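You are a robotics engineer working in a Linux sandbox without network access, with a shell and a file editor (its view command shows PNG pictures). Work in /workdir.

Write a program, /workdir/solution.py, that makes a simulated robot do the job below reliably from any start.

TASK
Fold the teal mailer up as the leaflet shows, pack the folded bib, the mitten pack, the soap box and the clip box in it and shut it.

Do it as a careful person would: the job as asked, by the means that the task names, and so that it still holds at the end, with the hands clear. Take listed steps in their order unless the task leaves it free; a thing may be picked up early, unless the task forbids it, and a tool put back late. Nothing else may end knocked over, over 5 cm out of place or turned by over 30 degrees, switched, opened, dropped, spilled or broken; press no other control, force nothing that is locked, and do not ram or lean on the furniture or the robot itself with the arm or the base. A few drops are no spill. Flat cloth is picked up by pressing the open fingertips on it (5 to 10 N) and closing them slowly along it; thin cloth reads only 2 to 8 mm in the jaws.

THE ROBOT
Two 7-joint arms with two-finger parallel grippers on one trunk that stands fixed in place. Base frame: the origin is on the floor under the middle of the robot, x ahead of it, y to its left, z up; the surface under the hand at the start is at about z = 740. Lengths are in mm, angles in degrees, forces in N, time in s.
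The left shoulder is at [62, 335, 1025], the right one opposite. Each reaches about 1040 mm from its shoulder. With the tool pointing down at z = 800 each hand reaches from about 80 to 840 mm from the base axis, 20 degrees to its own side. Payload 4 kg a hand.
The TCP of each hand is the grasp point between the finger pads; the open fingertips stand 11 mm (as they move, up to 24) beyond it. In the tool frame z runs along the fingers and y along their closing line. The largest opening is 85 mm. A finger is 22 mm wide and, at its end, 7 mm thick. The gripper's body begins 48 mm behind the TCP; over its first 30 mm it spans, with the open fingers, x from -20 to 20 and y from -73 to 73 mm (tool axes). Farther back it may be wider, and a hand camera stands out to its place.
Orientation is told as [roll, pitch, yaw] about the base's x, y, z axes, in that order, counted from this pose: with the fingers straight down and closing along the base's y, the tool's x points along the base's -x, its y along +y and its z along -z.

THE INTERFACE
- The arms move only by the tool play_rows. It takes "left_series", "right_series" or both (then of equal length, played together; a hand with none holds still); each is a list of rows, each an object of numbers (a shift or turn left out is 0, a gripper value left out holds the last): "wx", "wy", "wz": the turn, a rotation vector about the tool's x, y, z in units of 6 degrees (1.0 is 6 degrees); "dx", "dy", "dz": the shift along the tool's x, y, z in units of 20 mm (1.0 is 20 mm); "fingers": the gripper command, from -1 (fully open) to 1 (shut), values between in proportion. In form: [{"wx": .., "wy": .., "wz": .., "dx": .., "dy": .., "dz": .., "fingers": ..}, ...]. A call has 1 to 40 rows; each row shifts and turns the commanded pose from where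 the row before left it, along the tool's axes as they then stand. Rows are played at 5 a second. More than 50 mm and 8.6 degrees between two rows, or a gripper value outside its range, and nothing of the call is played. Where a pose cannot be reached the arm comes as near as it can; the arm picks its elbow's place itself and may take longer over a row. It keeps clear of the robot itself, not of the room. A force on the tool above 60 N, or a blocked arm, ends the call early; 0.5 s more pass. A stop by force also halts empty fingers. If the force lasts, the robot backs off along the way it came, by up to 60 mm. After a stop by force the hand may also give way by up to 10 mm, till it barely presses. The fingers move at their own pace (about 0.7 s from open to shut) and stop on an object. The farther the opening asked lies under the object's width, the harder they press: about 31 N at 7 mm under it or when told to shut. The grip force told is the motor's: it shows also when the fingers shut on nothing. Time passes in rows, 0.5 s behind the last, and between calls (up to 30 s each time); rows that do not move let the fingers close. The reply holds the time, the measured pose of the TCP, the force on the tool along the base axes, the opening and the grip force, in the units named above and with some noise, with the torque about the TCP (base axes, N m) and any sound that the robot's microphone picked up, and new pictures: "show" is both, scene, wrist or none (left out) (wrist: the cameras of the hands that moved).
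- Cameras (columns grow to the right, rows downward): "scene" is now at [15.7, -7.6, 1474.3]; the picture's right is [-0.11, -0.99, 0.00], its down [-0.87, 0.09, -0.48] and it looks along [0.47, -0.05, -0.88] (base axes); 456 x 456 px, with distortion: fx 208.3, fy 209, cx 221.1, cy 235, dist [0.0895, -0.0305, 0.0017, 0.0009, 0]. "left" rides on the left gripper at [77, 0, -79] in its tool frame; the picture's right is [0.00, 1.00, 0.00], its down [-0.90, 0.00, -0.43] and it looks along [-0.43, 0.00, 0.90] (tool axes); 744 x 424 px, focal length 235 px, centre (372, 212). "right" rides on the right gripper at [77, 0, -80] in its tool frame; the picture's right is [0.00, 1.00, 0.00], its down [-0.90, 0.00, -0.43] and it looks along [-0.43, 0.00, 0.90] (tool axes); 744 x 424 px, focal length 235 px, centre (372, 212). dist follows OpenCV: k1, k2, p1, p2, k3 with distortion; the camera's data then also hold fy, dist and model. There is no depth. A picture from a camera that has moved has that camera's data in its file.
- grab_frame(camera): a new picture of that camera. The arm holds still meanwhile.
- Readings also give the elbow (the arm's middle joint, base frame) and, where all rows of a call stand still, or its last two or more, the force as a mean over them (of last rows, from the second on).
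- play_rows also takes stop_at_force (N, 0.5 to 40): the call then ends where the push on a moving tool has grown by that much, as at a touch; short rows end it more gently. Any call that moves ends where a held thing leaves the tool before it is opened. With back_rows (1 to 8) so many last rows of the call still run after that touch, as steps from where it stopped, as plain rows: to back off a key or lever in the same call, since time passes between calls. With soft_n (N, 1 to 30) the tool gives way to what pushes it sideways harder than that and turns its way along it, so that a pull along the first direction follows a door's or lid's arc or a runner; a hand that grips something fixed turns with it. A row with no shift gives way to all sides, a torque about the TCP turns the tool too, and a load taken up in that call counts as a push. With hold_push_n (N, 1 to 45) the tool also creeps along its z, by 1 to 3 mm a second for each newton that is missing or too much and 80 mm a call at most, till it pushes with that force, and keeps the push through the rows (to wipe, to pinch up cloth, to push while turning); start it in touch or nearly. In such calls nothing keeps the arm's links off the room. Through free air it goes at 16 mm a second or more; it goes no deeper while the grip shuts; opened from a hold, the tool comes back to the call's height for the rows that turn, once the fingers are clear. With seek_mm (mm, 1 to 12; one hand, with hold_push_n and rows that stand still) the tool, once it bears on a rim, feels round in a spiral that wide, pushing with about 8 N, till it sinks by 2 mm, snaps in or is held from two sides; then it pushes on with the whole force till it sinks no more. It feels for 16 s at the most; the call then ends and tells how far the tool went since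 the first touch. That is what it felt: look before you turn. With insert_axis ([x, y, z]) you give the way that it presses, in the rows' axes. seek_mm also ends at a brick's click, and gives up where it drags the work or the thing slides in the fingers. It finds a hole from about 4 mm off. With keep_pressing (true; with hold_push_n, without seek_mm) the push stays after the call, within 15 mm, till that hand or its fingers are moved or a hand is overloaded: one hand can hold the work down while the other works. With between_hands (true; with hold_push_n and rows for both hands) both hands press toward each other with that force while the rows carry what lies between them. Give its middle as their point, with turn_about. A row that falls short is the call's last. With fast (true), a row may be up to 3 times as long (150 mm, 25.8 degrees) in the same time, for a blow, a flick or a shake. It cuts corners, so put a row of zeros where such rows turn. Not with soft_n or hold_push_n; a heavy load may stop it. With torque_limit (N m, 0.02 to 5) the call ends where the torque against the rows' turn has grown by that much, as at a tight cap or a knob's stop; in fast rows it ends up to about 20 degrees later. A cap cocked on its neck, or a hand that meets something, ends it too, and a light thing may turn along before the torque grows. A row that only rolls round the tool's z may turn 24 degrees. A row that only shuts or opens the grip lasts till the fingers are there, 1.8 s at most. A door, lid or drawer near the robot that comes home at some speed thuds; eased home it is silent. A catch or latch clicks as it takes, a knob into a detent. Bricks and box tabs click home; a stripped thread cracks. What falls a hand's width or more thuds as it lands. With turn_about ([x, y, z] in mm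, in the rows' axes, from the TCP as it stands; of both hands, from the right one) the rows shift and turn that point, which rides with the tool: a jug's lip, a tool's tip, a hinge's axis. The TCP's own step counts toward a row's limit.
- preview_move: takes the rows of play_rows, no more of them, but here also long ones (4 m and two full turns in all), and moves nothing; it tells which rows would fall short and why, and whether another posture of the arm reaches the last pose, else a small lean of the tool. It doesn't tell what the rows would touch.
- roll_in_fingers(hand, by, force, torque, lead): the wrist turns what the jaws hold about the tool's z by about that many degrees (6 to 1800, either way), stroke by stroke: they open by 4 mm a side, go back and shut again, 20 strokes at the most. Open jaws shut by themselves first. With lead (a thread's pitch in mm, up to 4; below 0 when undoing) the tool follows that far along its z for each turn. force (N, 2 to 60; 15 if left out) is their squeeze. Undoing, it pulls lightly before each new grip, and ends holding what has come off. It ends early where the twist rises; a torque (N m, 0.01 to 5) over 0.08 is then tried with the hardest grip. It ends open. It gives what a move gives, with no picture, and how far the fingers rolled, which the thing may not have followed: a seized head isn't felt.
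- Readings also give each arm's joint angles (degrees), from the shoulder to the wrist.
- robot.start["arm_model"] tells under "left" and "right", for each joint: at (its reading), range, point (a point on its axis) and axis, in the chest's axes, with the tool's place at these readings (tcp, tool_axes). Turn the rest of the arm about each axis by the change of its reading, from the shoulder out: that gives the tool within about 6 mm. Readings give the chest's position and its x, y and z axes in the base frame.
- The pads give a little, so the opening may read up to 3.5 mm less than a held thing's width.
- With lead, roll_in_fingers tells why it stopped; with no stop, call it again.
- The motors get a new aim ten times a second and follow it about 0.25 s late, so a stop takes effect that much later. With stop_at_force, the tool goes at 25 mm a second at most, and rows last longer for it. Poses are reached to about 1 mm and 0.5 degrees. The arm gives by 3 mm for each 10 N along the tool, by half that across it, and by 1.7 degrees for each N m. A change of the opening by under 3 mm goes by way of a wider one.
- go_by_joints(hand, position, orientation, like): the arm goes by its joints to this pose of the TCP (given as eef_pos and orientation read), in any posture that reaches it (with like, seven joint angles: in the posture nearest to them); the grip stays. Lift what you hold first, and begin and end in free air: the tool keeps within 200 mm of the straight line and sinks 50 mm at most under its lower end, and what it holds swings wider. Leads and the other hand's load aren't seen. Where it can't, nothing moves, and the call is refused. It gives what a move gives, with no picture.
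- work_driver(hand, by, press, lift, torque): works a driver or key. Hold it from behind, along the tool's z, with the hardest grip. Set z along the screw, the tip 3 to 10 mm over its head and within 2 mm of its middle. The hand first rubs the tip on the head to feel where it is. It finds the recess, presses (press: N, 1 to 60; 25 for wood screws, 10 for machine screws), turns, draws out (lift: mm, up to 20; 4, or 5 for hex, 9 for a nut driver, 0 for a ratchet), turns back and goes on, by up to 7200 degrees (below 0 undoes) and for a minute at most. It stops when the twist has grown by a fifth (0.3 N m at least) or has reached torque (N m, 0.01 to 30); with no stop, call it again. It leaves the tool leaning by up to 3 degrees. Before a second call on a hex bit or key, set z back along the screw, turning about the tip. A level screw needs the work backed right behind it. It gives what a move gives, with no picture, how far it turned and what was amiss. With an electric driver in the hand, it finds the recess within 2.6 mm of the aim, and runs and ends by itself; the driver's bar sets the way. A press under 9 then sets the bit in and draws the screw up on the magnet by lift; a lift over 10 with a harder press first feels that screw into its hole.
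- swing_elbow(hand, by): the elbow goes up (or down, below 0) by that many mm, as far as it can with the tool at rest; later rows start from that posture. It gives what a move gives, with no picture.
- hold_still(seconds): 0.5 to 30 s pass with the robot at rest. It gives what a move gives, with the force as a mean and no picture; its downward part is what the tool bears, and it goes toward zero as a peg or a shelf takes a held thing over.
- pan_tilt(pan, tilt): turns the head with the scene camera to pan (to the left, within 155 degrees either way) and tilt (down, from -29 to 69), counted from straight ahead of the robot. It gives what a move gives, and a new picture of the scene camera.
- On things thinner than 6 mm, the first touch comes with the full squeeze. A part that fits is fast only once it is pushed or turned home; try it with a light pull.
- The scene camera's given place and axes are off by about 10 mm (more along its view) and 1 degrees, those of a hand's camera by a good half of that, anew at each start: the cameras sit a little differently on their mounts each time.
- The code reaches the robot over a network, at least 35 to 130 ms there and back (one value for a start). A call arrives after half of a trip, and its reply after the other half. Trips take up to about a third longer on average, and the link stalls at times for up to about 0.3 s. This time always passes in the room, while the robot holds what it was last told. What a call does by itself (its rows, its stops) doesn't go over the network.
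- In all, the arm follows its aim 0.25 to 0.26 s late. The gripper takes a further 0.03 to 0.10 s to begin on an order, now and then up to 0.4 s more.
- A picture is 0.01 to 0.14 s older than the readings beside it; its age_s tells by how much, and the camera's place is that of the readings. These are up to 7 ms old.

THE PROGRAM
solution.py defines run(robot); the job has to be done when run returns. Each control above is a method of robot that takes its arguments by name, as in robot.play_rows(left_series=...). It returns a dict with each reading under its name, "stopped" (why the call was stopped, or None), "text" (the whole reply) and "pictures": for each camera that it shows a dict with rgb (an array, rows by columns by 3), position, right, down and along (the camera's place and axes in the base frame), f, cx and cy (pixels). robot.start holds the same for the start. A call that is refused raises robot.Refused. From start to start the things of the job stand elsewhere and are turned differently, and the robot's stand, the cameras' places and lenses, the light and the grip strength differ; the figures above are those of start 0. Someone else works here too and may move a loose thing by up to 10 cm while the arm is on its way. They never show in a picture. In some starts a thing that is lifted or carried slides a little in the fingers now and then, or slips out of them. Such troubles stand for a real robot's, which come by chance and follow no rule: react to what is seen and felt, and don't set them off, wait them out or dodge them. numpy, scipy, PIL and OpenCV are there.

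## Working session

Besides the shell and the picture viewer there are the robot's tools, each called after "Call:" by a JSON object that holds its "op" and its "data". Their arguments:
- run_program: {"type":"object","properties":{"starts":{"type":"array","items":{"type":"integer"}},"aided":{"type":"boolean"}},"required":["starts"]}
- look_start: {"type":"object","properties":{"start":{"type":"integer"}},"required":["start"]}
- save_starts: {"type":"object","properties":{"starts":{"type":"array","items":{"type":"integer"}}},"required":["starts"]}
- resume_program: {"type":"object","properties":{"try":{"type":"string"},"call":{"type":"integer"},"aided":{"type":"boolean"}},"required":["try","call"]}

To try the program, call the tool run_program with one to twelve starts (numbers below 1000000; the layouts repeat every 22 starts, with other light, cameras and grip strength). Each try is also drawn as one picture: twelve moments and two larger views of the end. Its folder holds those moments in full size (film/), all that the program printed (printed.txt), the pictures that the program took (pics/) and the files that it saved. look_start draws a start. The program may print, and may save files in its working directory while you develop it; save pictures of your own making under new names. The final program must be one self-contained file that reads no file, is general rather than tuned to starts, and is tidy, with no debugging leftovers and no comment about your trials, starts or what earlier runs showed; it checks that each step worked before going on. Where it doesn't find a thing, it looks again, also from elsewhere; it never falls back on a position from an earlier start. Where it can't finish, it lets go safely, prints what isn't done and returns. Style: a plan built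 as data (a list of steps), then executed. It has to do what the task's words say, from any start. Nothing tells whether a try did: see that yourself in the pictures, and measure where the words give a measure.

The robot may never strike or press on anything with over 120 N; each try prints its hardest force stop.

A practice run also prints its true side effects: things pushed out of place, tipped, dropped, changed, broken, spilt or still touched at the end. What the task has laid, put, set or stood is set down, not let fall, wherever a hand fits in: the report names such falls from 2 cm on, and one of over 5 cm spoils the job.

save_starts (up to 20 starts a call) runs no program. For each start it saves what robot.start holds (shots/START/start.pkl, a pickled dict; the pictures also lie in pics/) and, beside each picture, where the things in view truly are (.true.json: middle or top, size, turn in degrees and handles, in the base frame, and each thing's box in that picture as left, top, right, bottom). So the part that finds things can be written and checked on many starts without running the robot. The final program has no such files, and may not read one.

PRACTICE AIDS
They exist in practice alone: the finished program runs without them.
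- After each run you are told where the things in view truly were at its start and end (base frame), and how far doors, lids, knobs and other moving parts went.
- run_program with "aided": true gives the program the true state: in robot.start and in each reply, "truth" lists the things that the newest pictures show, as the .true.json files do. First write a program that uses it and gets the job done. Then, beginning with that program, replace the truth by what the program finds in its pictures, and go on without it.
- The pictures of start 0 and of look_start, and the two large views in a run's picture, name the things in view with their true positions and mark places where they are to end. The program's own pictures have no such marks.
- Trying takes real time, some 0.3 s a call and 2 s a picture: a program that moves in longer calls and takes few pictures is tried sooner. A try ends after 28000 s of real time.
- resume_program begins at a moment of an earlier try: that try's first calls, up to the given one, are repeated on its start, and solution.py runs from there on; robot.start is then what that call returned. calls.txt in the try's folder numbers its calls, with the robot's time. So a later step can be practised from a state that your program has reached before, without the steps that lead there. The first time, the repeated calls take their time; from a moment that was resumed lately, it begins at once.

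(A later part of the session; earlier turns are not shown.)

```bash
cd /workdir; sed -n 380,740p src/e_steps.py
```

```text
            tool.go(To(width=36), WAIT, WAIT)
            self.inspect(hand, {'front': angle})
        raise Trouble('the front wall is not to be gripped')

    def held(self, hand):
        """Where a hand grips the front wall, in the mailer's frame."""
        grip = self.grips[hand]
        return To(seen_from(self.place, grip.tip), rotation((0, 0, 1), -self.place[2]) @ grip.turn, pace=8)

    def carry_home(self, hand):
        """Slides the mailer by its front wall to its home place, if it is far off that."""
        if (abs(self.place - self.home) > [40, 20, 8]).any():
            self.park(other(hand))
            held = self.held(hand)
            way = [Tool(self.body, hand, place).put(held) for place in np.linspace(self.place, self.home, 9)]
            self.body.go(hand, way)
            self.place, self.grips[hand] = self.home, way[-1]
            self.inspect(other(hand))

    def let_go(self, hand):
        tool = self.tool(hand)
        tool.go(To(width=36), WAIT, WAIT)
        del self.grips[hand]
        tool.rise(130)
        self.inspect(hand)

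    def hand_over(self, hand):
        self.hold_front(hand, 75)
        self.let_go(other(hand))

    def raise_side(self, hand):
        """The holding hand tips the mailer up so that a finger gets under the side flap, which it pushes upright."""
        name, holder = f'{hand} outer', Tool(self.body, other(hand), self.place)
        held = self.held(other(hand))
        along = holder.stretch(pitched(held, 25, 25)) < LONGEST_REACH
        tipping = [pitched(held, angle, angle * along) for angle in sweep(0, 25, 5)]
        for extra in (0, 8, 16):
            tool, start = self.tool(hand), push_side(6)
            tool.fly(moved(start, 40, 0, 90), self.headroom)
            holder.go(*tipping)
            tool.go(moved(start, 40, 0, 90), moved(start, 25, 0, 0)._replace(pace=20), start._replace(pace=10),
                    *map(push_side, sweep(6, 25, 5)))
            holder.go(*tipping[::-1])
            tool.go(*map(push_side, [*sweep(25, 102 + extra, 5), *sweep(102 + extra, 45, 7)]),
                    moved(push_side(45), 40, 0, 10), moved(push_side(45), 60, 0, 80))
            self.inspect(hand, {name: 44})
            if self.angles[name] > 32:
                return
        raise Trouble(f'the {hand} side wall does not come up')

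    def true_back_wall(self, hand):
        """Nudges the lid from behind till the back wall stands nearly square; past square it would bar the roll."""
        turn = lean(0, 32, 180)
        for angle in (89, 92, 95, 99, 104):
            if self.angles['back'] >= 86:
                return
            tool = self.tool(hand)
            start = moved(behind('tuck', self.angles, (70, 272), turn), 0, 35, 0)
            end = behind('tuck', {'back': angle}, (70, 276), turn)
            tool.fly(moved(start, 130, 0, 20), self.headroom)
            tool.go(moved(start, 130, 0, 20), start, end._replace(pace=8), moved(end, 0, 50, 0),
                    moved(end, 160, 50, 20))
            self.inspect(hand, {'back': 88})
        if self.angles['back'] < 84:
            raise Trouble('the back wall does not stay square')

    def roll_side(self, hand):
        """Rolls the side wall in over the ears and locks it, while the other hand sets the mailer down flat."""
        names = [f'{hand} {name}' for name in SIDE_PANELS]
        square = dict.fromkeys(['front', 'back', *names], 89.7)
        for entry in [TO_STRAIGHT_SIDE] + [TO_SPRUNG_SIDE] * 3:
            self.tool(other(hand)).press(5)
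            self.true_back_wall(hand)
            tool = self.tool(hand)
            tool.fly(entry[0], self.headroom)
            tool.go(*entry, astride_side(58, 108, 50), *map(roll_down, (40, 50, 60, 70)), WAIT, WAIT)
            seated = self.seat_tabs(tool)
            views = [self.view(hand, LOOKOUTS[0])]
            place, angles = self.card.fit(views, self.place, {**self.angles, **square, 'lid': 0}, ['lid'])
            if seated and self.card.support(views, place, angles, names[:3]).mean() > 0.65:
                self.place, self.angles = place, angles
                self.locked.update(square)
                return
            self.angles.update(zip(names, SPRUNG_SIDE))
            self.fitted(views, self.place, {})
        raise Trouble(f'the {hand} side wall does not lock')

    @staticmethod
    def seat_tabs(tool):
        """Squeezes a rolled wall, draws its tabs down into their slots and presses on its top. Tells if it sank."""
        for lift in (14, 17, 20):
            tool.go(astride_side(79, 107, 9, 3), WAIT, WAIT, WAIT, astride_side(83, 106, 10, 3), WAIT,
                    astride_side(95, 105, lift, 3), WAIT, WAIT)
            if 7.5 < tool.grip() < 12:
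                tool.go(To([100, 0, lift - 9], pace=2), WAIT, WAIT, To([100, 0, lift - 3], pace=3))
                break
            tool.go(To(width=28), WAIT, WAIT)
        tool.go(To(width=30), WAIT, WAIT, To([100, 0, 85]), To(width=0), WAIT, WAIT)
        for force in (25, 32, 40):
            tool.go(To([100, 0, 74]))
            seated = tool.touch([100, 0, 60 - force], force) and abs(tool.tip[2] - 65.5) < 2
            if seated:
                break
        tool.rise(130)
        return seated

    # ------------------------------------------------------------ the goods

    def blocked(self, to, name):
        """Whether a hand at this waypoint would touch another good or the mailer."""
        blocks = [(place, GOODS[good].length / 2, GOODS[good].width / 2, GOODS[good].height)
                  for good, place in self.goods.items() if good != name]
        if self.locked:
            blocks += [(self.place, 110, 66, 66), ((*laid(self.place, [0, 60, 0])[:2], self.place[2]), 150, 18, 240)]
        cloud = to.tip + hand_cloud(to.width) @ to.turn.T
        return any((abs(seen_from(place, cloud)) < np.add(sizes, 3)).all(1).any() for place, *sizes in blocks)

    def grasp_at(self, name, hand, jaws, tilt, bearing):
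        good, place = GOODS[name], self.goods[name]
        bearing = place[2] + jaws + 180 * round((bearing - place[2] - jaws) / 180)
        span, height = good.length if jaws else good.width, max(SLOTS[name].grip_z, 3.5 + 11 * abs(sin(tilt)))
        return Grasp(hand, jaws, tilt, span,
                     To(np.r_[place[:2], height], lean(bearing, tilt, bearing), min(85, span + 18)))

    def grasp(self, name, hands, all_jaws, leans):
        """The first of these grasps that is free and in reach, or None. No hand reaches across standing walls."""
        u, v, _ = seen_from(self.bench, [*self.goods[name][:2], 0])
        near = HANDS[int(u > 0)]
        able = [near] if self.angles and v < 220 else [near, other(near)]
        for hand, tilt, jaws, about in product([hand for hand in able if hand in hands], leans, all_jaws, (0, 180)):
            bearing = (150 if hand == 'right' else 30) + about
            grasp = self.grasp_at(name, hand, jaws, tilt, bearing)
            tip, turn, width, _ = grasp.to
            if not self.blocked(grasp.to, name) and self.body.reaches(
                    hand, [*self.lane_to(hand, tip - 80 * turn[:, 2], turn), tip], turn, width):
                return grasp
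        return None

    def lane_to(self, hand, point, turn):
        """A way to a point from beside the mailer, round its lid; wider for a hand that leans toward the mailer."""
        side, (u, v, z) = 1 if hand == 'right' else -1, seen_from(self.bench, point)
        lane = LANE + 200 * max(0, side * turn[:, 2] @ rotation((0, 0, 1), self.bench[2])[:, 0])
        return list(laid(self.bench, [(side * lane, -30, z), (side * max(lane, side * u), v, z), (u, v, z)]))

    def look_for(self, name):
        """Finds a good again that is not where it was."""
        for hand in HANDS:
            self.retire(hand)
        views = []
        for spots in (SURVEY, SURVEY_AGAIN):
            views += self.survey_views(spots)
            if self.find_goods(views, [name]):
                return
        raise Trouble(f'the {name} is not to be found')

    def retire(self, hand):
        """Brings a hand back beside the mailer, if it is out behind it."""
        tip, turn = self.body.pose(hand)
        if self.tool(hand, self.bench).tip[1] > 40:
            self.body.go(hand, map(To, self.lane_to(hand, [*tip[:2], max(tip[2], 80)], turn)[::-1]))

    def holds(self, grasp):
        return abs(self.body.width(grasp.hand) - grasp.span) < 6

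    def pick(self, name, hands, all_jaws, leans):
        """Lifts a good and brings it beside the mailer. Gives the grasp, or None if no such grasp is to be had."""
        slack = 0
        for _ in range(8):
            grasp = self.grasp(name, hands, all_jaws, leans)
            if grasp is None:
                return None
            self.park(other(grasp.hand))
            self.retire(grasp.hand)
            tool, (tip, turn, _, _) = Tool(self.body, grasp.hand), grasp.to
            lane = self.lane_to(grasp.hand, tip - 80 * turn[:, 2], turn)
            tool.fly(To(lane[0], turn, 85), 150 if abs(self.tool(grasp.hand).tip[0]) > 200 else self.headroom)
            tool.go(*map(To, lane))
            known = self.goods[name]
            place, score = find_good([self.view(grasp.hand)], name, known, (125, 125))
            there = score > SEEN / 2 and agree(place, known)
            if not there and score < SEEN:
                self.look_for(name)
                continue
            self.goods[name] = place
            if not there:
                continue
            grasp = self.grasp_at(name, *grasp[:3], np.degrees(np.arctan2(turn[1, 0], turn[0, 0])))
            tool.go(moved(grasp.to, *-30 * turn[:, 2])._replace(width=min(85, grasp.to.width + slack)))
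            if tool.go(To(grasp.to.tip, pace=5), stop_at_force=6):
                slack += 8
            else:
                tool.grip(grasp.span)
            self.carrier = grasp.hand
            tool.go(To(tool.tip - 45 * turn[:, 2], pace=10))
            if self.holds(grasp):
                tool.go(*(To(point, pace=20) for point in self.lane_to(grasp.hand, tool.tip, turn)[1::-1]))
            if self.holds(grasp):
                return grasp
            self.carrier = None
        raise Trouble(f'the {name} is not to be picked up')

    def set_down(self, tool, tip):
        tool.go(To(tip, pace=5), WAIT, stop_at_force=4)
        tool.go(To(width=min(85, tool.width + 9)), WAIT, WAIT, WAIT, To(tool.tip + [0, 0, 25], pace=8))
        self.carrier = None

    def free_spot(self, hand, name):
        """The best spot for setting a good aside on this hand's side of the mailer, or None."""
        side = 1 if hand == 'right' else -1
        free = np.minimum(self.room, distance_to(~self.bare))
        for good, place in self.goods.items():
            if good != name:
                free = np.minimum(free, np.linalg.norm(TABLE_GRID[..., :2] - place[:2], axis=-1) - 55)
        points = seen_from(self.home, TABLE_GRID)
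        away = np.linalg.norm(points - [side * 340, 70, 0], axis=-1)
        stretch = np.linalg.norm(TABLE_GRID + self.body.stretch(hand, To(np.zeros(3), upright(0))), axis=-1)
        usable = (free > 40) & (away < 300) & (side * points[..., 0] > 170) & (stretch > 320) & (stretch < 670)
        return TABLE_GRID[usable][np.argmax((np.minimum(free, 62) - 0.04 * away)[usable])] if usable.any() else None

    def set_aside(self, name):
        """Puts a good down at a free spot, turned so that it is easy to pack from there."""
        spots = {hand: spot for hand in HANDS if (spot := self.free_spot(hand, name)) is not None}
        grasp = self.pick(name, spots, (0, 90), (0, 12, -12, 24, -24, 36, -36))
        if grasp is None:
            raise Trouble(f'the {name} is out of reach, or there is no room to set it aside')
        tool, spot = Tool(self.body, grasp.hand), spots[grasp.hand]
        bearing = 90 if grasp.jaws != SLOTS[name].jaws else 180 * (grasp.hand == 'right')
        if not self.body.reaches(grasp.hand, [spot + [0, 0, 50], spot], lean(bearing, grasp.lean, bearing), grasp.span):
            bearing += 180
        tool.go(*self.body.glide(grasp.hand, spot + [0, 0, 50], lean(bearing, grasp.lean, bearing)))
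        if self.holds(grasp):
            self.set_down(tool, spot + [0, 0, grasp.to.tip[2]])
            self.goods[name] = np.r_[spot[:2], bearing - grasp.jaws]
        else:
            self.carrier = None
            self.look_for(name)

    def in_mailer(self, hand, name):
        """Looks into the mailer for a good; gives its place in the mailer's frame, or None."""
        view = self.view(hand, OVERHEAD)
        self.fitted([view], self.place, {})
        place, score = find_good([view], name, self.place, (95, 60), CARD)
        if score < SEEN:
            return None
        self.goods[name] = place
        return np.r_[seen_from(self.place, [*place[:2], 0])[:2], place[2] - self.place[2]]

    def pack(self, name):
        slot = SLOTS[name]
        for _ in range(5):
            grasp = self.pick(name, HANDS, [slot.jaws], slot.leans)
            if grasp is None:
                self.set_aside(name)
                continue
            hand, tool = grasp.hand, Tool(self.body, grasp.hand)
            beside = Tool(self.body, hand, self.place).put(To([*seen_from(self.place, tool.tip)[:2], 100],
                                                              lean(270, grasp.lean, 270)))
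            tool.go(*self.body.glide(hand, beside.tip, beside.turn))
            if self.holds(grasp):
                if not self.fitted([self.view(hand)], self.place, {}):
                    self.inspect(other(hand))
                    self.park(other(hand))
                tool = Tool(self.body, hand, self.place)
                tool.go(To([slot.spot[0], min(slot.spot[1], 0), 90], lean(270, grasp.lean, 270), pace=35),
                        To([*slot.spot, 84]), WAIT, To([*slot.spot, 52], pace=16))
            if self.holds(grasp):
                self.set_down(tool, [*slot.spot, CARD + grasp.to.tip[2] + slot.gap])
                tool.go(To([slot.spot[0], -10, 110]))
            self.carrier = None
            place = self.in_mailer(hand, name)
            if place is not None:
                break
            self.look_for(name)
        else:
            raise Trouble(f'the {name} does not get into the mailer')
        if slot.spot != slot.place:
            place = self.push_out(name, place)
        if place is None or (abs(corners(name, place)[:, :2] - [0, 4]) > [91, 56]).any():
            raise Trouble(f'the {name} does not lie right in the mailer')
        for hand in HANDS:
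            self.park(hand)

    def push_out(self, name, place):
        """Pushes a good out to its side of the mailer, which the other hand holds down. Gives its new place."""
        goal = SLOTS[name].place[0]
        side, hand = np.sign(goal), HANDS[goal > 0]
        self.park(hand)
        self.pin(other(hand), ON_SIDE_WALL, 10)
        for _ in range(3):
            tool, v = Tool(self.body, hand, self.place), np.clip(place[1], -20, 12)
            start = beside_good(side * (min(side * corners(name, place)[:, 0]) - 17), v)
            end = beside_good(goal - side * (GOODS[name].width / 2 + 11), v)
            tool.fly(moved(start, 0, -30, 0), self.headroom)
            tool.go(moved(start, 0, 0, 70)._replace(pace=30))
            if not tool.go(start, stop_at_force=5):
                tool.go(end, WAIT, WAIT, moved(end, -6 * side, 0, 0))
            tool.go(To([tool.tip[0], -10, 90]))
            place = self.in_mailer(hand, name)
            if place is None or (goal - place[0]) * side < 2.5:
                break
        self.unpin(other(hand))
        return place

    # ------------------------------------------------------------ shutting

    def bend_tuck(self):
        """Tips the tuck flap over by its edge. It is bent no further than it needs, as its spring holds the lid."""
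        for _ in range(3):
            tool = self.tool('right')
            edge = To(on_card('tuck', self.angles, [38, 298, CARD / 2]), upright(292), 40)
            tool.fly(moved(edge, 60, -20, 50), self.headroom)
            tool.go(moved(edge, 0, 0, 12))
            if tool.touch(moved(edge, 0, 0, -10).tip, 5):
                edge = To(tool.tip, pace=4)
                tool.press(9, WAIT, WAIT, moved(edge, 0, -26, 0))
                tool.go(moved(edge, 0, -30, -16)._replace(pace=3), WAIT, WAIT, *map(press_tuck, sweep(45, 122, 6)),
                        *(press_tuck(angle)._replace(pace=30) for angle in sweep(122, 50, 6)))
            self.inspect('right', {'tuck': 59})
            if self.angles['tuck'] > 40:
                return
        raise Trouble('the tuck flap does not bend')

    def shut_lid(self):
        """Leads the lid down with the tuck flap held in, presses it home, and presses the front wall against it."""
        for _ in range(3):
            self.pin('left', ON_SIDE_WALL._replace(tip=ON_SIDE_WALL.tip * [1, 0, 1], width=85), 20)
            self.inspect('right', {'tuck': 62})
            tool, first = self.tool('right'), min(self.angles['lid'], 58)
            start, halfway = moved(leading_lid(first), 0, 5, 5), max(first, 50)
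            tool.fly(start._replace(turn=upright(180)), self.headroom)
            tool.go(moved(start, 0, 0, 50)._replace(pace=30))
            jammed = tool.go(start, *map(leading_lid, sweep(first, halfway, 5)),
                             *(pinching_lid(halfway, tuck) for tuck in sweep(40, 118, 10)),
                             *(pinching_lid(angle, 118) for angle in sweep(halfway, 72, 4)), on_lid(72, 48, 15),
                             *(on_lid(angle, 85, 15) for angle in sweep(72, 86, 4)), stop_at_force=15)
            if not jammed and tool.touch(moved(on_lid(90, 85, 15), 0, 0, -20).tip, 10):
                tool.go(on_lid(91, 85, 15), on_lid(91, 39, 15), WAIT, WAIT, WAIT, on_lid(91, 85, 15))
            tool.go(To(tool.tip + [0, 0, 12], width=85, pace=2), To(tool.tip + [0, 0, 30], pace=6))
            tool.rise(200)
            self.unpin('left')
            self.inspect('right', {'lid': 90}, FROM_BEHIND)
            if self.angles['lid'] > 86:
                return
        raise Trouble('the lid stands ajar')

    # ------------------------------------------------------------ ending

    def clear_hands(self):
        """Sets down what is carried, lets go of the mailer and takes both hands up and away."""
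        if self.carrier:
            tool = Tool(self.body, self.carrier)
            self.set_down(tool, [*tool.tip[:2], 6])
        for hand in HANDS:
            self.tool(hand).go(To(width=max(36, self.body.width(hand))), WAIT, WAIT)
        for hand in HANDS:
            self.tool(hand).rise(200)
            self.park(hand)
```

```bash
cd /workdir; cat src/a_model.py src/d_paths.py
```

```text
"""Folds a roll-end mailer, packs four things into it and shuts it.

Lengths are in mm and angles in degrees. The table frame has u to the robot's right, v ahead of it and z up
from the table top. A place is (u, v, angle) in that frame. The mailer's own frame lies in the middle of its
base, with v toward the lid. Moves on the mailer are written for the right hand and mirrored for the left.
"""
import re
from collections import namedtuple
from itertools import product

import cv2
import numpy as np
from scipy.ndimage import gaussian_filter, map_coordinates, minimum_filter
from scipy.optimize import least_squares, minimize
from scipy.spatial.transform import Rotation


class Trouble(Exception):
    """A step has not come out as it should."""


# ---------------------------------------------------------------- geometry

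def rotation(axis, angle):
    x, y, z = np.asarray(axis, float) / np.linalg.norm(axis)
    cross = np.array([[0, -z, y], [z, 0, -x], [-y, x, 0]])
    return np.eye(3) + sin(angle) * cross + (1 - cos(angle)) * cross @ cross


def sin(angle):
    return np.sin(np.radians(angle))


def cos(angle):
    return np.cos(np.radians(angle))


def wrap(angle, period=360):
    return (angle + period / 2) % period - period / 2


def ramp(x, xs, ys):
    return float(np.interp(x, xs, ys))


def sweep(first, last, step):
    return np.linspace(first, last, int(np.ceil(abs(last - first) / step)) + 1)


def laid(place, points):
    """Points of a thing's own frame, in the table frame."""
    return np.asarray(points, float) @ rotation((0, 0, 1), place[2]).T + [place[0], place[1], 0]


def seen_from(place, points):
    """Points of the table frame, in a thing's own frame."""
    return (np.asarray(points, float) - [place[0], place[1], 0]) @ rotation((0, 0, 1), place[2])


def grid(us, vs, z):
    return np.stack(np.broadcast_arrays(us[None, :], vs[:, None], float(z)), -1)


# ---------------------------------------------------------------- the mailer and the goods

CARD = 2.7
Panel = namedtuple('Panel', 'parent hinge axis outline')


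def blank_panels():
    """The panels of the flat blank, parents first; outlines run counter-clockwise."""
    def whole(half):
        return half + [(-u, v) for u, v in half[::-1]]

    panels = {
        'base': (None, (0, 0), (1, 0), whole([(103.5, -60.5), (103.5, 60.5)])),
        'front': ('base', (0, -60.5), (-1, 0), whole([(100.7, -123), (100.7, -60.5)])),
        'back': ('base', (0, 60.5), (1, 0), whole([(100.7, 60.5), (100.7, 124)])),
        'lid': ('back', (0, 124), (1, 0), whole([(92.4, 124), (92.4, 241.3)])),
        'tuck': ('lid', (0, 241.3), (1, 0), whole([(87.3, 241.3), (87.3, 276), (85.6, 284.4), (80.9, 291.6),
                                                   (73.7, 296.3), (65.3, 298)])),
    }
    for side, sign in (('right', 1), ('left', -1)):
        for name, parent, outline in (
                ('front ear', 'front', [(100.7, -121), (131.5, -119), (156.1, -105.5), (156.1, -67.5),
                                        (152.5, -63.5), (100.7, -63.5)]),
                ('back ear', 'back', [(100.7, 63.5), (152.5, 63.5), (156.1, 67.5), (156.1, 106.3),
                                      (131.5, 119.7), (100.7, 122)]),
                ('outer', 'base', [(103.5, -61.7), (166.7, -61.7), (166.7, 61.7), (103.5, 61.7)]),
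                ('top', side + ' outer', [(166.7, -57.3), (173.7, -57.3), (173.7, 57.3), (166.7, 57.3)]),
                ('inner', side + ' top', [(173.7, -57), (233.8, -54.3), (233.8, 54.3), (173.7, 57)]),
                ('wing', 'lid', [(92.4, 127), (100, 127.5), (110, 132), (120, 139), (130, 149.5), (138, 161),
                                 (145.8, 177), (145.8, 215.5), (92.4, 234)])):
            panels[f'{side} {name}'] = (parent, (sign * outline[0][0], 0), (0, -sign),
                                        [(sign * u, v) for u, v in outline[::sign]])
    return {name: Panel(parent, np.r_[hinge, CARD / 2], np.r_[axis, 0], np.array(outline, float))
            for name, (parent, hinge, axis, outline) in panels.items()}


PANELS = blank_panels()


def folded(angles):
    """Turn and shift that take each panel from the flat blank to where these crease angles put it."""
    poses = {}
    for name, panel in PANELS.items():
        turn, shift = poses.get(panel.parent, (np.eye(3), np.zeros(3)))
        bend = rotation(panel.axis, angles.get(name, 0))
        poses[name] = (turn @ bend, shift + turn @ (panel.hinge - bend @ panel.hinge))
    return poses


def on_card(name, angles, point):
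    """Where a point of the flat blank lies once it is folded."""
    turn, shift = folded(angles)[name]
    return turn @ np.asarray(point, float) + shift


# Colours are log(red / green) and log(blue / green) under white light.
Good = namedtuple('Good', 'length width height colour banded')
GOODS = {
    'folded bib': Good(76, 44, 17, (0.14, -0.57), True),
    'mitten pack': Good(70, 42, 17, (0.3, 0.09), True),
    'soap box': Good(64, 40, 18, (0.0, 0.0), False),
    'clip box': Good(66, 36, 17, (-0.21, 0.21), False),
}
BAND_COLOUR = (0.22, -0.35)


# ---------------------------------------------------------------- hand paths on the mailer

BACK_CREASE, FRONT_CREASE = np.array([[0, 60.5, CARD / 2], [0, -60.5, CARD / 2]])
ON_SIDE_FLAP = To(np.array([203, 0, CARD]), upright(0), 85)
ON_SIDE_WALL = To(np.array([107, -12, 64.6]), lean(0, 30, 0), 40)


def moved(to, *shift):
    return to._replace(tip=np.add(to.tip, shift))


def camera_at(u, v, z, bearing, tilt=0):
    """The open hand with its camera at this point."""
    turn = upright(bearing) @ rotation((0, 1, 0), tilt)
    return To(np.array([u, v, z]) - turn @ [77, 0, -90], turn, 85)


def pitched(to, base, wall):
    """A waypoint on the front wall, carried along as the base and that wall are tipped back by these angles."""
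    crease = BACK_CREASE + rotation((-1, 0, 0), base) @ (FRONT_CREASE - BACK_CREASE)
    turn = rotation((-1, 0, 0), wall)
    return To(crease + turn @ (to.tip - FRONT_CREASE), turn @ to.turn, pace=8)


def behind(name, angles, spot, turn):
    """The shut fingertips bearing on the outer face of a panel, at a spot of the flat blank."""
    normal = folded(angles)[name][0][:, 2]
    corner = 11 * abs(turn[:, 0] @ normal) + 7 * abs(turn[:, 1] @ normal)
    return To(on_card(name, angles, [*spot, 0]) - normal * corner, turn, 0)


def on_back_wall(tilt):
    """Open fingertips on the flat back wall, with the hand leant back from the base that is to rise."""
    return To(np.array([92, 98, CARD]), lean(90, tilt, 90), 85)


def under_front_edge(angle, depth=16, width=50):
    """Open jaws whose lower finger is a ramp under the front edge, raised about the back crease."""
    turn = lean(-90, 30, 180)
    edge = BACK_CREASE + rotation((-1, 0, 0), angle) @ [80, -183.5, 0]
    return To(edge + turn[:, 2] * depth + np.array([0, cos(30), sin(30)]) * (width / 2 - 1), turn, width, 12)


def on_front_wall(base, wall):
    """Jaws on the front wall, with base and wall at these angles from the table."""
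    crease = BACK_CREASE + rotation((-1, 0, 0), base) @ [80, -121, 0]
    return To(crease + rotation((-1, 0, 0), wall) @ [0, -40, 0], lean(-90, 90 - wall, 180))


OFF_FRONT_WALL = moved(on_front_wall(0, 62), 0, -70 * cos(62), 70 * sin(62))


def astride_front_wall(angle, u, width):
    """Upright jaws astride the front wall, the outer pad bearing on its edge."""
    edge = on_card('front', {'front': angle}, [u, -123, 0])
    return To(edge + [0, width / 2, -26], upright(0), width, 8)


def push_back_wall(angle, angles):
    """The finger takes the lid by its far edge and slides down toward the wall; past 143 it only presses down."""
    turn = lean(ramp(angle, [40, 70], [-8, 0]), ramp(angle, [110, 135], [45, 30]), 90)
    if angle < 90:
        edge = on_card('tuck', {'back': angle}, [45, 298, 0])
        return To(edge + [-14, ramp(angle - angles['back'], [0, 8], [32, 14]), -24], turn, 0)
    to = behind('tuck', {'back': min(angle, 143)}, (35, ramp(angle, [105, 135], [272, 110])), turn)
    return to if angle <= 143 else moved(to, 0, (143 - angle) / 6, 143 - angle)._replace(pace=3)


def push_back_ear(angle, angles):
    stages = [-15, 40, 80, 120, 150]
    turn = lean(ramp(angle, stages, [12, -10, -35, -60, -75]), ramp(angle, stages, [52, 52, 44, 33, 31]),
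                ramp(angle, stages, [195, 205, 215, 225, 230]))
    return behind('right back ear', {'back': angles['back'], 'right back ear': angle},
                  (143, ramp(angle, [50, 120], [82.5, 98.5])), turn)


def push_front_ear(angle, angles):
    return behind('right front ear', {'front': angles['front'], 'right front ear': angle}, (143, -98.5),
                  upright(ramp(angle, [60, 160], [200, 250])))


def push_side(angle, angles=None):
    spot = (ramp(angle, [8, 30], [224, 213.5]), ramp(angle, [22, 45], [-40, -28]))
    return behind('right outer', {'right outer': angle}, spot, lean(0, ramp(angle, [20, 80], [50, 25]), 180))


def astride_side(inner, outer, z, pace=6, tilt=0):
    """Open jaws astride the side wall, with the faces of their pads at these u; then leant out about the outer tip."""
    width = outer - inner
    return To(np.array([outer - width / 2 * cos(tilt), 0, z + width / 2 * sin(tilt)]), lean(0, tilt, 270), width, pace)


def roll_down(angle):
    """The inner finger keeps on the inner wall as that swings down from level."""
    return astride_side(96.5 - 52 * cos(angle) - CARD / 2 * sin(angle), 106,
                        64 - 52 * sin(angle) + CARD / 2 * cos(angle))


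# The way in to a side wall that is still straight, and to one that has been rolled but has sprung open.
TO_STRAIGHT_SIDE = [astride_side(*stop) for stop in (
    (230, 280, 75, 30), (170, 220, 75, 30), (130, 180, 100, 30), (90, 140, 105), (65, 115, 90), (58, 108, 70))]
TO_SPRUNG_SIDE = [astride_side(*stop, tilt=25) for stop in (
    (90, 175, 110, 30), (90, 175, 35, 12), (50, 135, 40), (23, 108, 50), (58, 108, 50))]


def beside_good(u, v):
    return To(np.array([u, v, CARD + 6]), lean(270, 15, 270), 0, 5)


def push_wing(angle, angles):
    """The lid gives way a little, first forward and then backward, as the wing is pushed round."""
    stages = [-15, 60, 110, 160]
    turn = lean(ramp(angle, stages, [25, 10, -35, -75]), ramp(angle, stages, [35, 35, 32, 30]),
                ramp(angle, stages, [200, 205, 205, 215]))
    giving = {'back': ramp(angle, [-10, 10, 90, 130], [90, 92, 92, 88]), 'right wing': angle,
              'lid': ramp(angle, [-10, 15, 60, 90, 150], [0, 9, 8, 3, -7])}
    return behind('right wing', giving, (ramp(angle, [60, 120], [136.4, 132.4]), 182), turn)


def press_tuck(angle):
    """The fingertips press on the tuck flap's edge, and on its face once it hangs down."""
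    giving = {'back': ramp(angle, [90, 140], [89, 86]), 'lid': ramp(angle, [40, 90, 150], [3, 0, -4]), 'tuck': angle}
    if angle <= 90:
        tip = on_card('tuck', giving, [38, 298, CARD / 2]) + [0, 0, CARD / 2 * sin(angle)]
    else:
        tip = on_card('tuck', giving, [38, ramp(angle, [90, 120], [278, 284]), 0]) + [0, -20, 0]
    return To(tip, upright(292), 40, 5)


def on_lid(angle, width, tilt):
    """Jaws astride the tuck crease, leant toward the front, with the rear fingertip on the lid."""
    rear = on_card('lid', {'back': 90, 'lid': angle}, [35, ramp(angle, [25, 50], [222, 206.3]), CARD / 2])
    return To(rear - np.array([0, cos(tilt), sin(tilt)]) * width / 2, lean(270, tilt, 180), width, 5)


def leading_lid(angle):
    return on_lid(angle, 85, ramp(angle, [0, 30], [0, -20]))


def pinching_lid(angle, tuck):
    """The fingertips keep their spots on the lid and on the tuck flap, equally far from the crease."""
    return on_lid(angle, 70 * cos(tuck / 2) + CARD * sin(tuck / 2), angle + tuck / 2 - 90)


# How a crease is bent past its mark, so that it springs back to it. The hand comes in by the `entry` offsets, follows
# the path from `first` to `over` degrees, stays some seconds, goes back to `leave` and off by `exit`.
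Bend = namedtuple('Bend', 'path first entry over seconds leave exit rest least')
BENDS = {
    'back': Bend(push_back_wall, 90, [(170, -70, 90), (120, 0, 20)], 160, 60, 80, (170, -10, 30), 91, 84),
    'back ear': Bend(push_back_ear, -40, [(70, 18, 90), (40, 18, 5), (0, 18, 0)], 163, 15, 85, (20, -20, 90), 95, 82),
    'front ear': Bend(push_front_ear, -24, [(0, 0, 90)], 152, 15, 75, (10, 0, 90), 89, 82),
    'wing': Bend(push_wing, -25, [(70, 12, 80), (40, 12, 5), (0, 12, 0)], 160, 15, 75, (50, -10, 60), 95, 86),
}
```

```bash
cd /workdir; grep -rhi "out of reach" runs/07*/log.txt runs/07*/calls.txt 2>/dev/null | cut -c1-400 | head -12; cat dev/mk.sh; cat dev/dry.py; ls dev
```

```text
171 748s play r tip[191.1 108.4 119.2] F[ 0.1  0.2 -0.7] w0.1 j7 123 oF[-0.7 -0.4  0.4] right hand out of reach, approached as far as the arm can: row 7 (row 7: joint 6 at its end (1 is at the shoulder); short by 20.0 mm and 0.0 degrees)
168 750s play r tip[193.9 110.7 112.7] F[-0.6 -0.7 -0.2] w0.0 j7 122 oF[ 0.3 -0.2  1.2] right hand out of reach, approached as far as the arm can: row 7 (row 7: joint 6 at its end (1 is at the shoulder); short by 11.0 mm and 0.0 degrees)
170 741s play r tip[189.8 106.8 125.6] F[ 0.   0.2 -0.3] w0.1 j7 122 oF[-0.3  0.9  0.2] right hand out of reach, approached as far as the arm can: row 7 (row 7: joint 6 at its end (1 is at the shoulder); short by 27.0 mm and 0.0 degrees)
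527 1934s play r tip[ 35.8 -30.8  83.9] F[ 1.9 -3.8  3.9] w39.2 j7 -18 oF[ 3.1 -1.5 19.3] right hand out of reach, approached as far as the arm can: row 14 (row 14: joint 4 at its end (1 is at the shoulder); short by 5.0 mm and 2.0 degrees)
#!/bin/bash
# final: dev/mk.sh </dev/null ; dev: stdin is appended after dev/dbg.py
cd /workdir; cat src/*.py dev/dbg.py - > solution.py
"""kinematic dry run: python dev/dry.py LAYOUT"""
exec(open('/workdir/dev/replay.py').read())
LAY=int(sys.argv[1]); st=pickle.load(open(f'/workdir/shots/{LAY}/start.pkl','rb')); st.setdefault('arm_model',ARM_MODEL)
class Mock:
    class Refused(Exception): pass
    def __init__(s):
        s.start=st; s.r={k:v for k,v in st.items() if k!='pictures'}; s.r['text']=''
        s.arms={h:Arm(st['arm_model'][h],np.array(st['chest position'])) for h in HANDS}
        s.q={h:np.array(st[h+'_joint angles'],float) for h in HANDS}; s.notes=[]
        s.p={h:(np.array(st[h+'_eef_pos'],float),Rotation.from_euler('xyz',st[h+'_orientation'],degrees=True).as_matrix()@TOOL_AT_REST) for h in HANDS}
    def track(s,h,p,R):
        a=s.arms[h]; q=s.q[h]
        for _ in range(25):
            e,J=a._miss(q,p,R)
            if abs(e).max()<3e-4: break
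            free=np.ones(7)
            for _ in range(3):
                Jf=J*free; d=np.degrees(Jf.T@np.linalg.solve(Jf@Jf.T+1e-3*np.eye(6),e))
                free=free*~(((q+d)>a.range[:,1])|((q+d)<a.range[:,0]))
            q=np.clip(q+d*min(1,15/max(abs(d).max(),1e-9)),*a.range.T)
        s.q[h]=q; s.p[h]=(p,R); d=np.linalg.norm(p-WRIST*R[:,2]-a.shoulder)
        lim=[f'j{i+1}={q[i]:.0f}' for i in range(7) if min(q[i]-a.range[i,0],a.range[i,1]-q[i])<3]
        err=np.linalg.norm(e[:3])*300+np.degrees(np.linalg.norm(e[3:]))
        if d>722 or d<255 or err>1.5 or lim: s.notes.append((h,round(d),round(err),tuple(lim),((p-[0,0,740])@TABLE_AXES).round().tolist()))
        s.r[h+'_eef_pos']=p.tolist(); s.r[h+'_orientation']=Rotation.from_matrix(R@TOOL_AT_REST).as_euler('xyz',degrees=True).tolist(); s.r[h+'_joint angles']=q.tolist()
        w=[s.p[k][0]-np.outer([0,100,200,300],s.p[k][1][:,2]) for k in HANDS]; gap=np.linalg.norm(w[0][:,None]-w[1],axis=-1).min()
        if gap<135: s.notes.append(('GAP',round(gap)))
    def play_rows(s,**k):
        for h in HANDS:
            for row in k.get(h+'_series',[]):
                p,R=s.p[h]; g=lambda *n:np.array([row.get(x,0) for x in n])
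                s.track(h,p+R@g('dx','dy','dz')*20,R@Rotation.from_rotvec(g('wx','wy','wz')*6,degrees=True).as_matrix())
                if 'fingers' in row: s.r[h+'_width']=(1-row['fingers'])*42.5
        s.flush('rows'); return dict(s.r)
    def go_by_joints(s,hand,position,orientation,like):
        s.q[hand]=np.array(like); s.track(hand,np.array(position),Rotation.from_euler('xyz',orientation,degrees=True).as_matrix()@TOOL_AT_REST); s.flush('jump'); return dict(s.r)
    def hold_still(s,seconds): return dict(s.r)
    def flush(s,what):
        if s.notes:
            fr=[f.name for f in traceback.extract_stack()[:-2] if f.name not in('go','call','<module>','jump')]
            print('   ',what,'/'.join(fr[-3:]),len(s.notes),s.notes[0],s.notes[-1] if len(s.notes)>1 else '')
        s.notes=[]
robot=Mock(); job=Job(robot); T=truth(LAY)
job.place=tplace(T['teal mailer']); job.goods={n:tplace(T[n]) if n in T else np.array([693,205,130.]) for n in GOODS}
job.edge=np.array([264,402.3,-45]) if LAY==3 else np.array([job.place[0],float(sys.argv[2]),0])
e=seen_from(job.edge,TABLE_GRID); job.bare=(e[...,1]>0)&(e[...,1]<560)&(e[...,0]>(-375 if LAY==3 else -520))&(e[...,0]<600)&~((abs(e[...,0])<200)&(e[...,1]>440))
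if LAY==3: job.bare=pickle.load(open('/workdir/dev/bare3.pkl','rb'))
View=lambda *a:None
def fitted(s,views,place,expected): s.angles={**s.angles,**expected}; return True
Job.fitted=fitted; Job.holds=lambda s,g:True
Card.fit=lambda s,v,p,a,*x,**k:(p,a); Card.support=lambda *a:np.ones(99)
def touch(s,tip,force): s.go(To(s.tip+(np.asarray(tip)-s.tip)*0.6)); return True
Tool.touch=touch
def grip(s,width=0):
    s.go(To(width=width)); return 9 if traceback.extract_stack()[-2].name=='seat_tabs' else width or 3
Tool.grip=grip
st_=Job.seat_tabs; Job.seat_tabs=staticmethod(lambda t:st_(t) or True)
def find_good(views,name,frame,reach,floor=0):
    if floor:
        sl=SLOTS[name]; spot=sl.place if 'push_out' in [f.name for f in traceback.extract_stack()] else sl.spot
        return np.r_[laid(job.place,[*spot,0])[:2],job.place[2]+90-sl.jaws],1
    return job.goods[name],1
for i,(what,step,*a) in list(enumerate(PLAN))[1:]:
    print(i,what,job.place.round(),*( [job.station,job.home,job.goods] if i==2 else []))
    if i in(14,): job.angles['back']=80
    if i==16: job.angles['back']=80
    step(job,*a)
job.clear_hands()
bare3.pkl
dbg.py
dry.py
e63.py
e63b.py
exp.sh
exp2.py
geo.py
go.sh
goods_bench.py
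goods_eval.py
goods_rep.py
ikt.py
kin.py
l.sh
lens_bench.py
lib.py
mk.sh
model.py
off.py
ortho.py
paths.py
pics.py
reach3.py
replay.py
seq.py
sub.py
t1.py
t2.py
t3.py
vis0.py
x.npy
```

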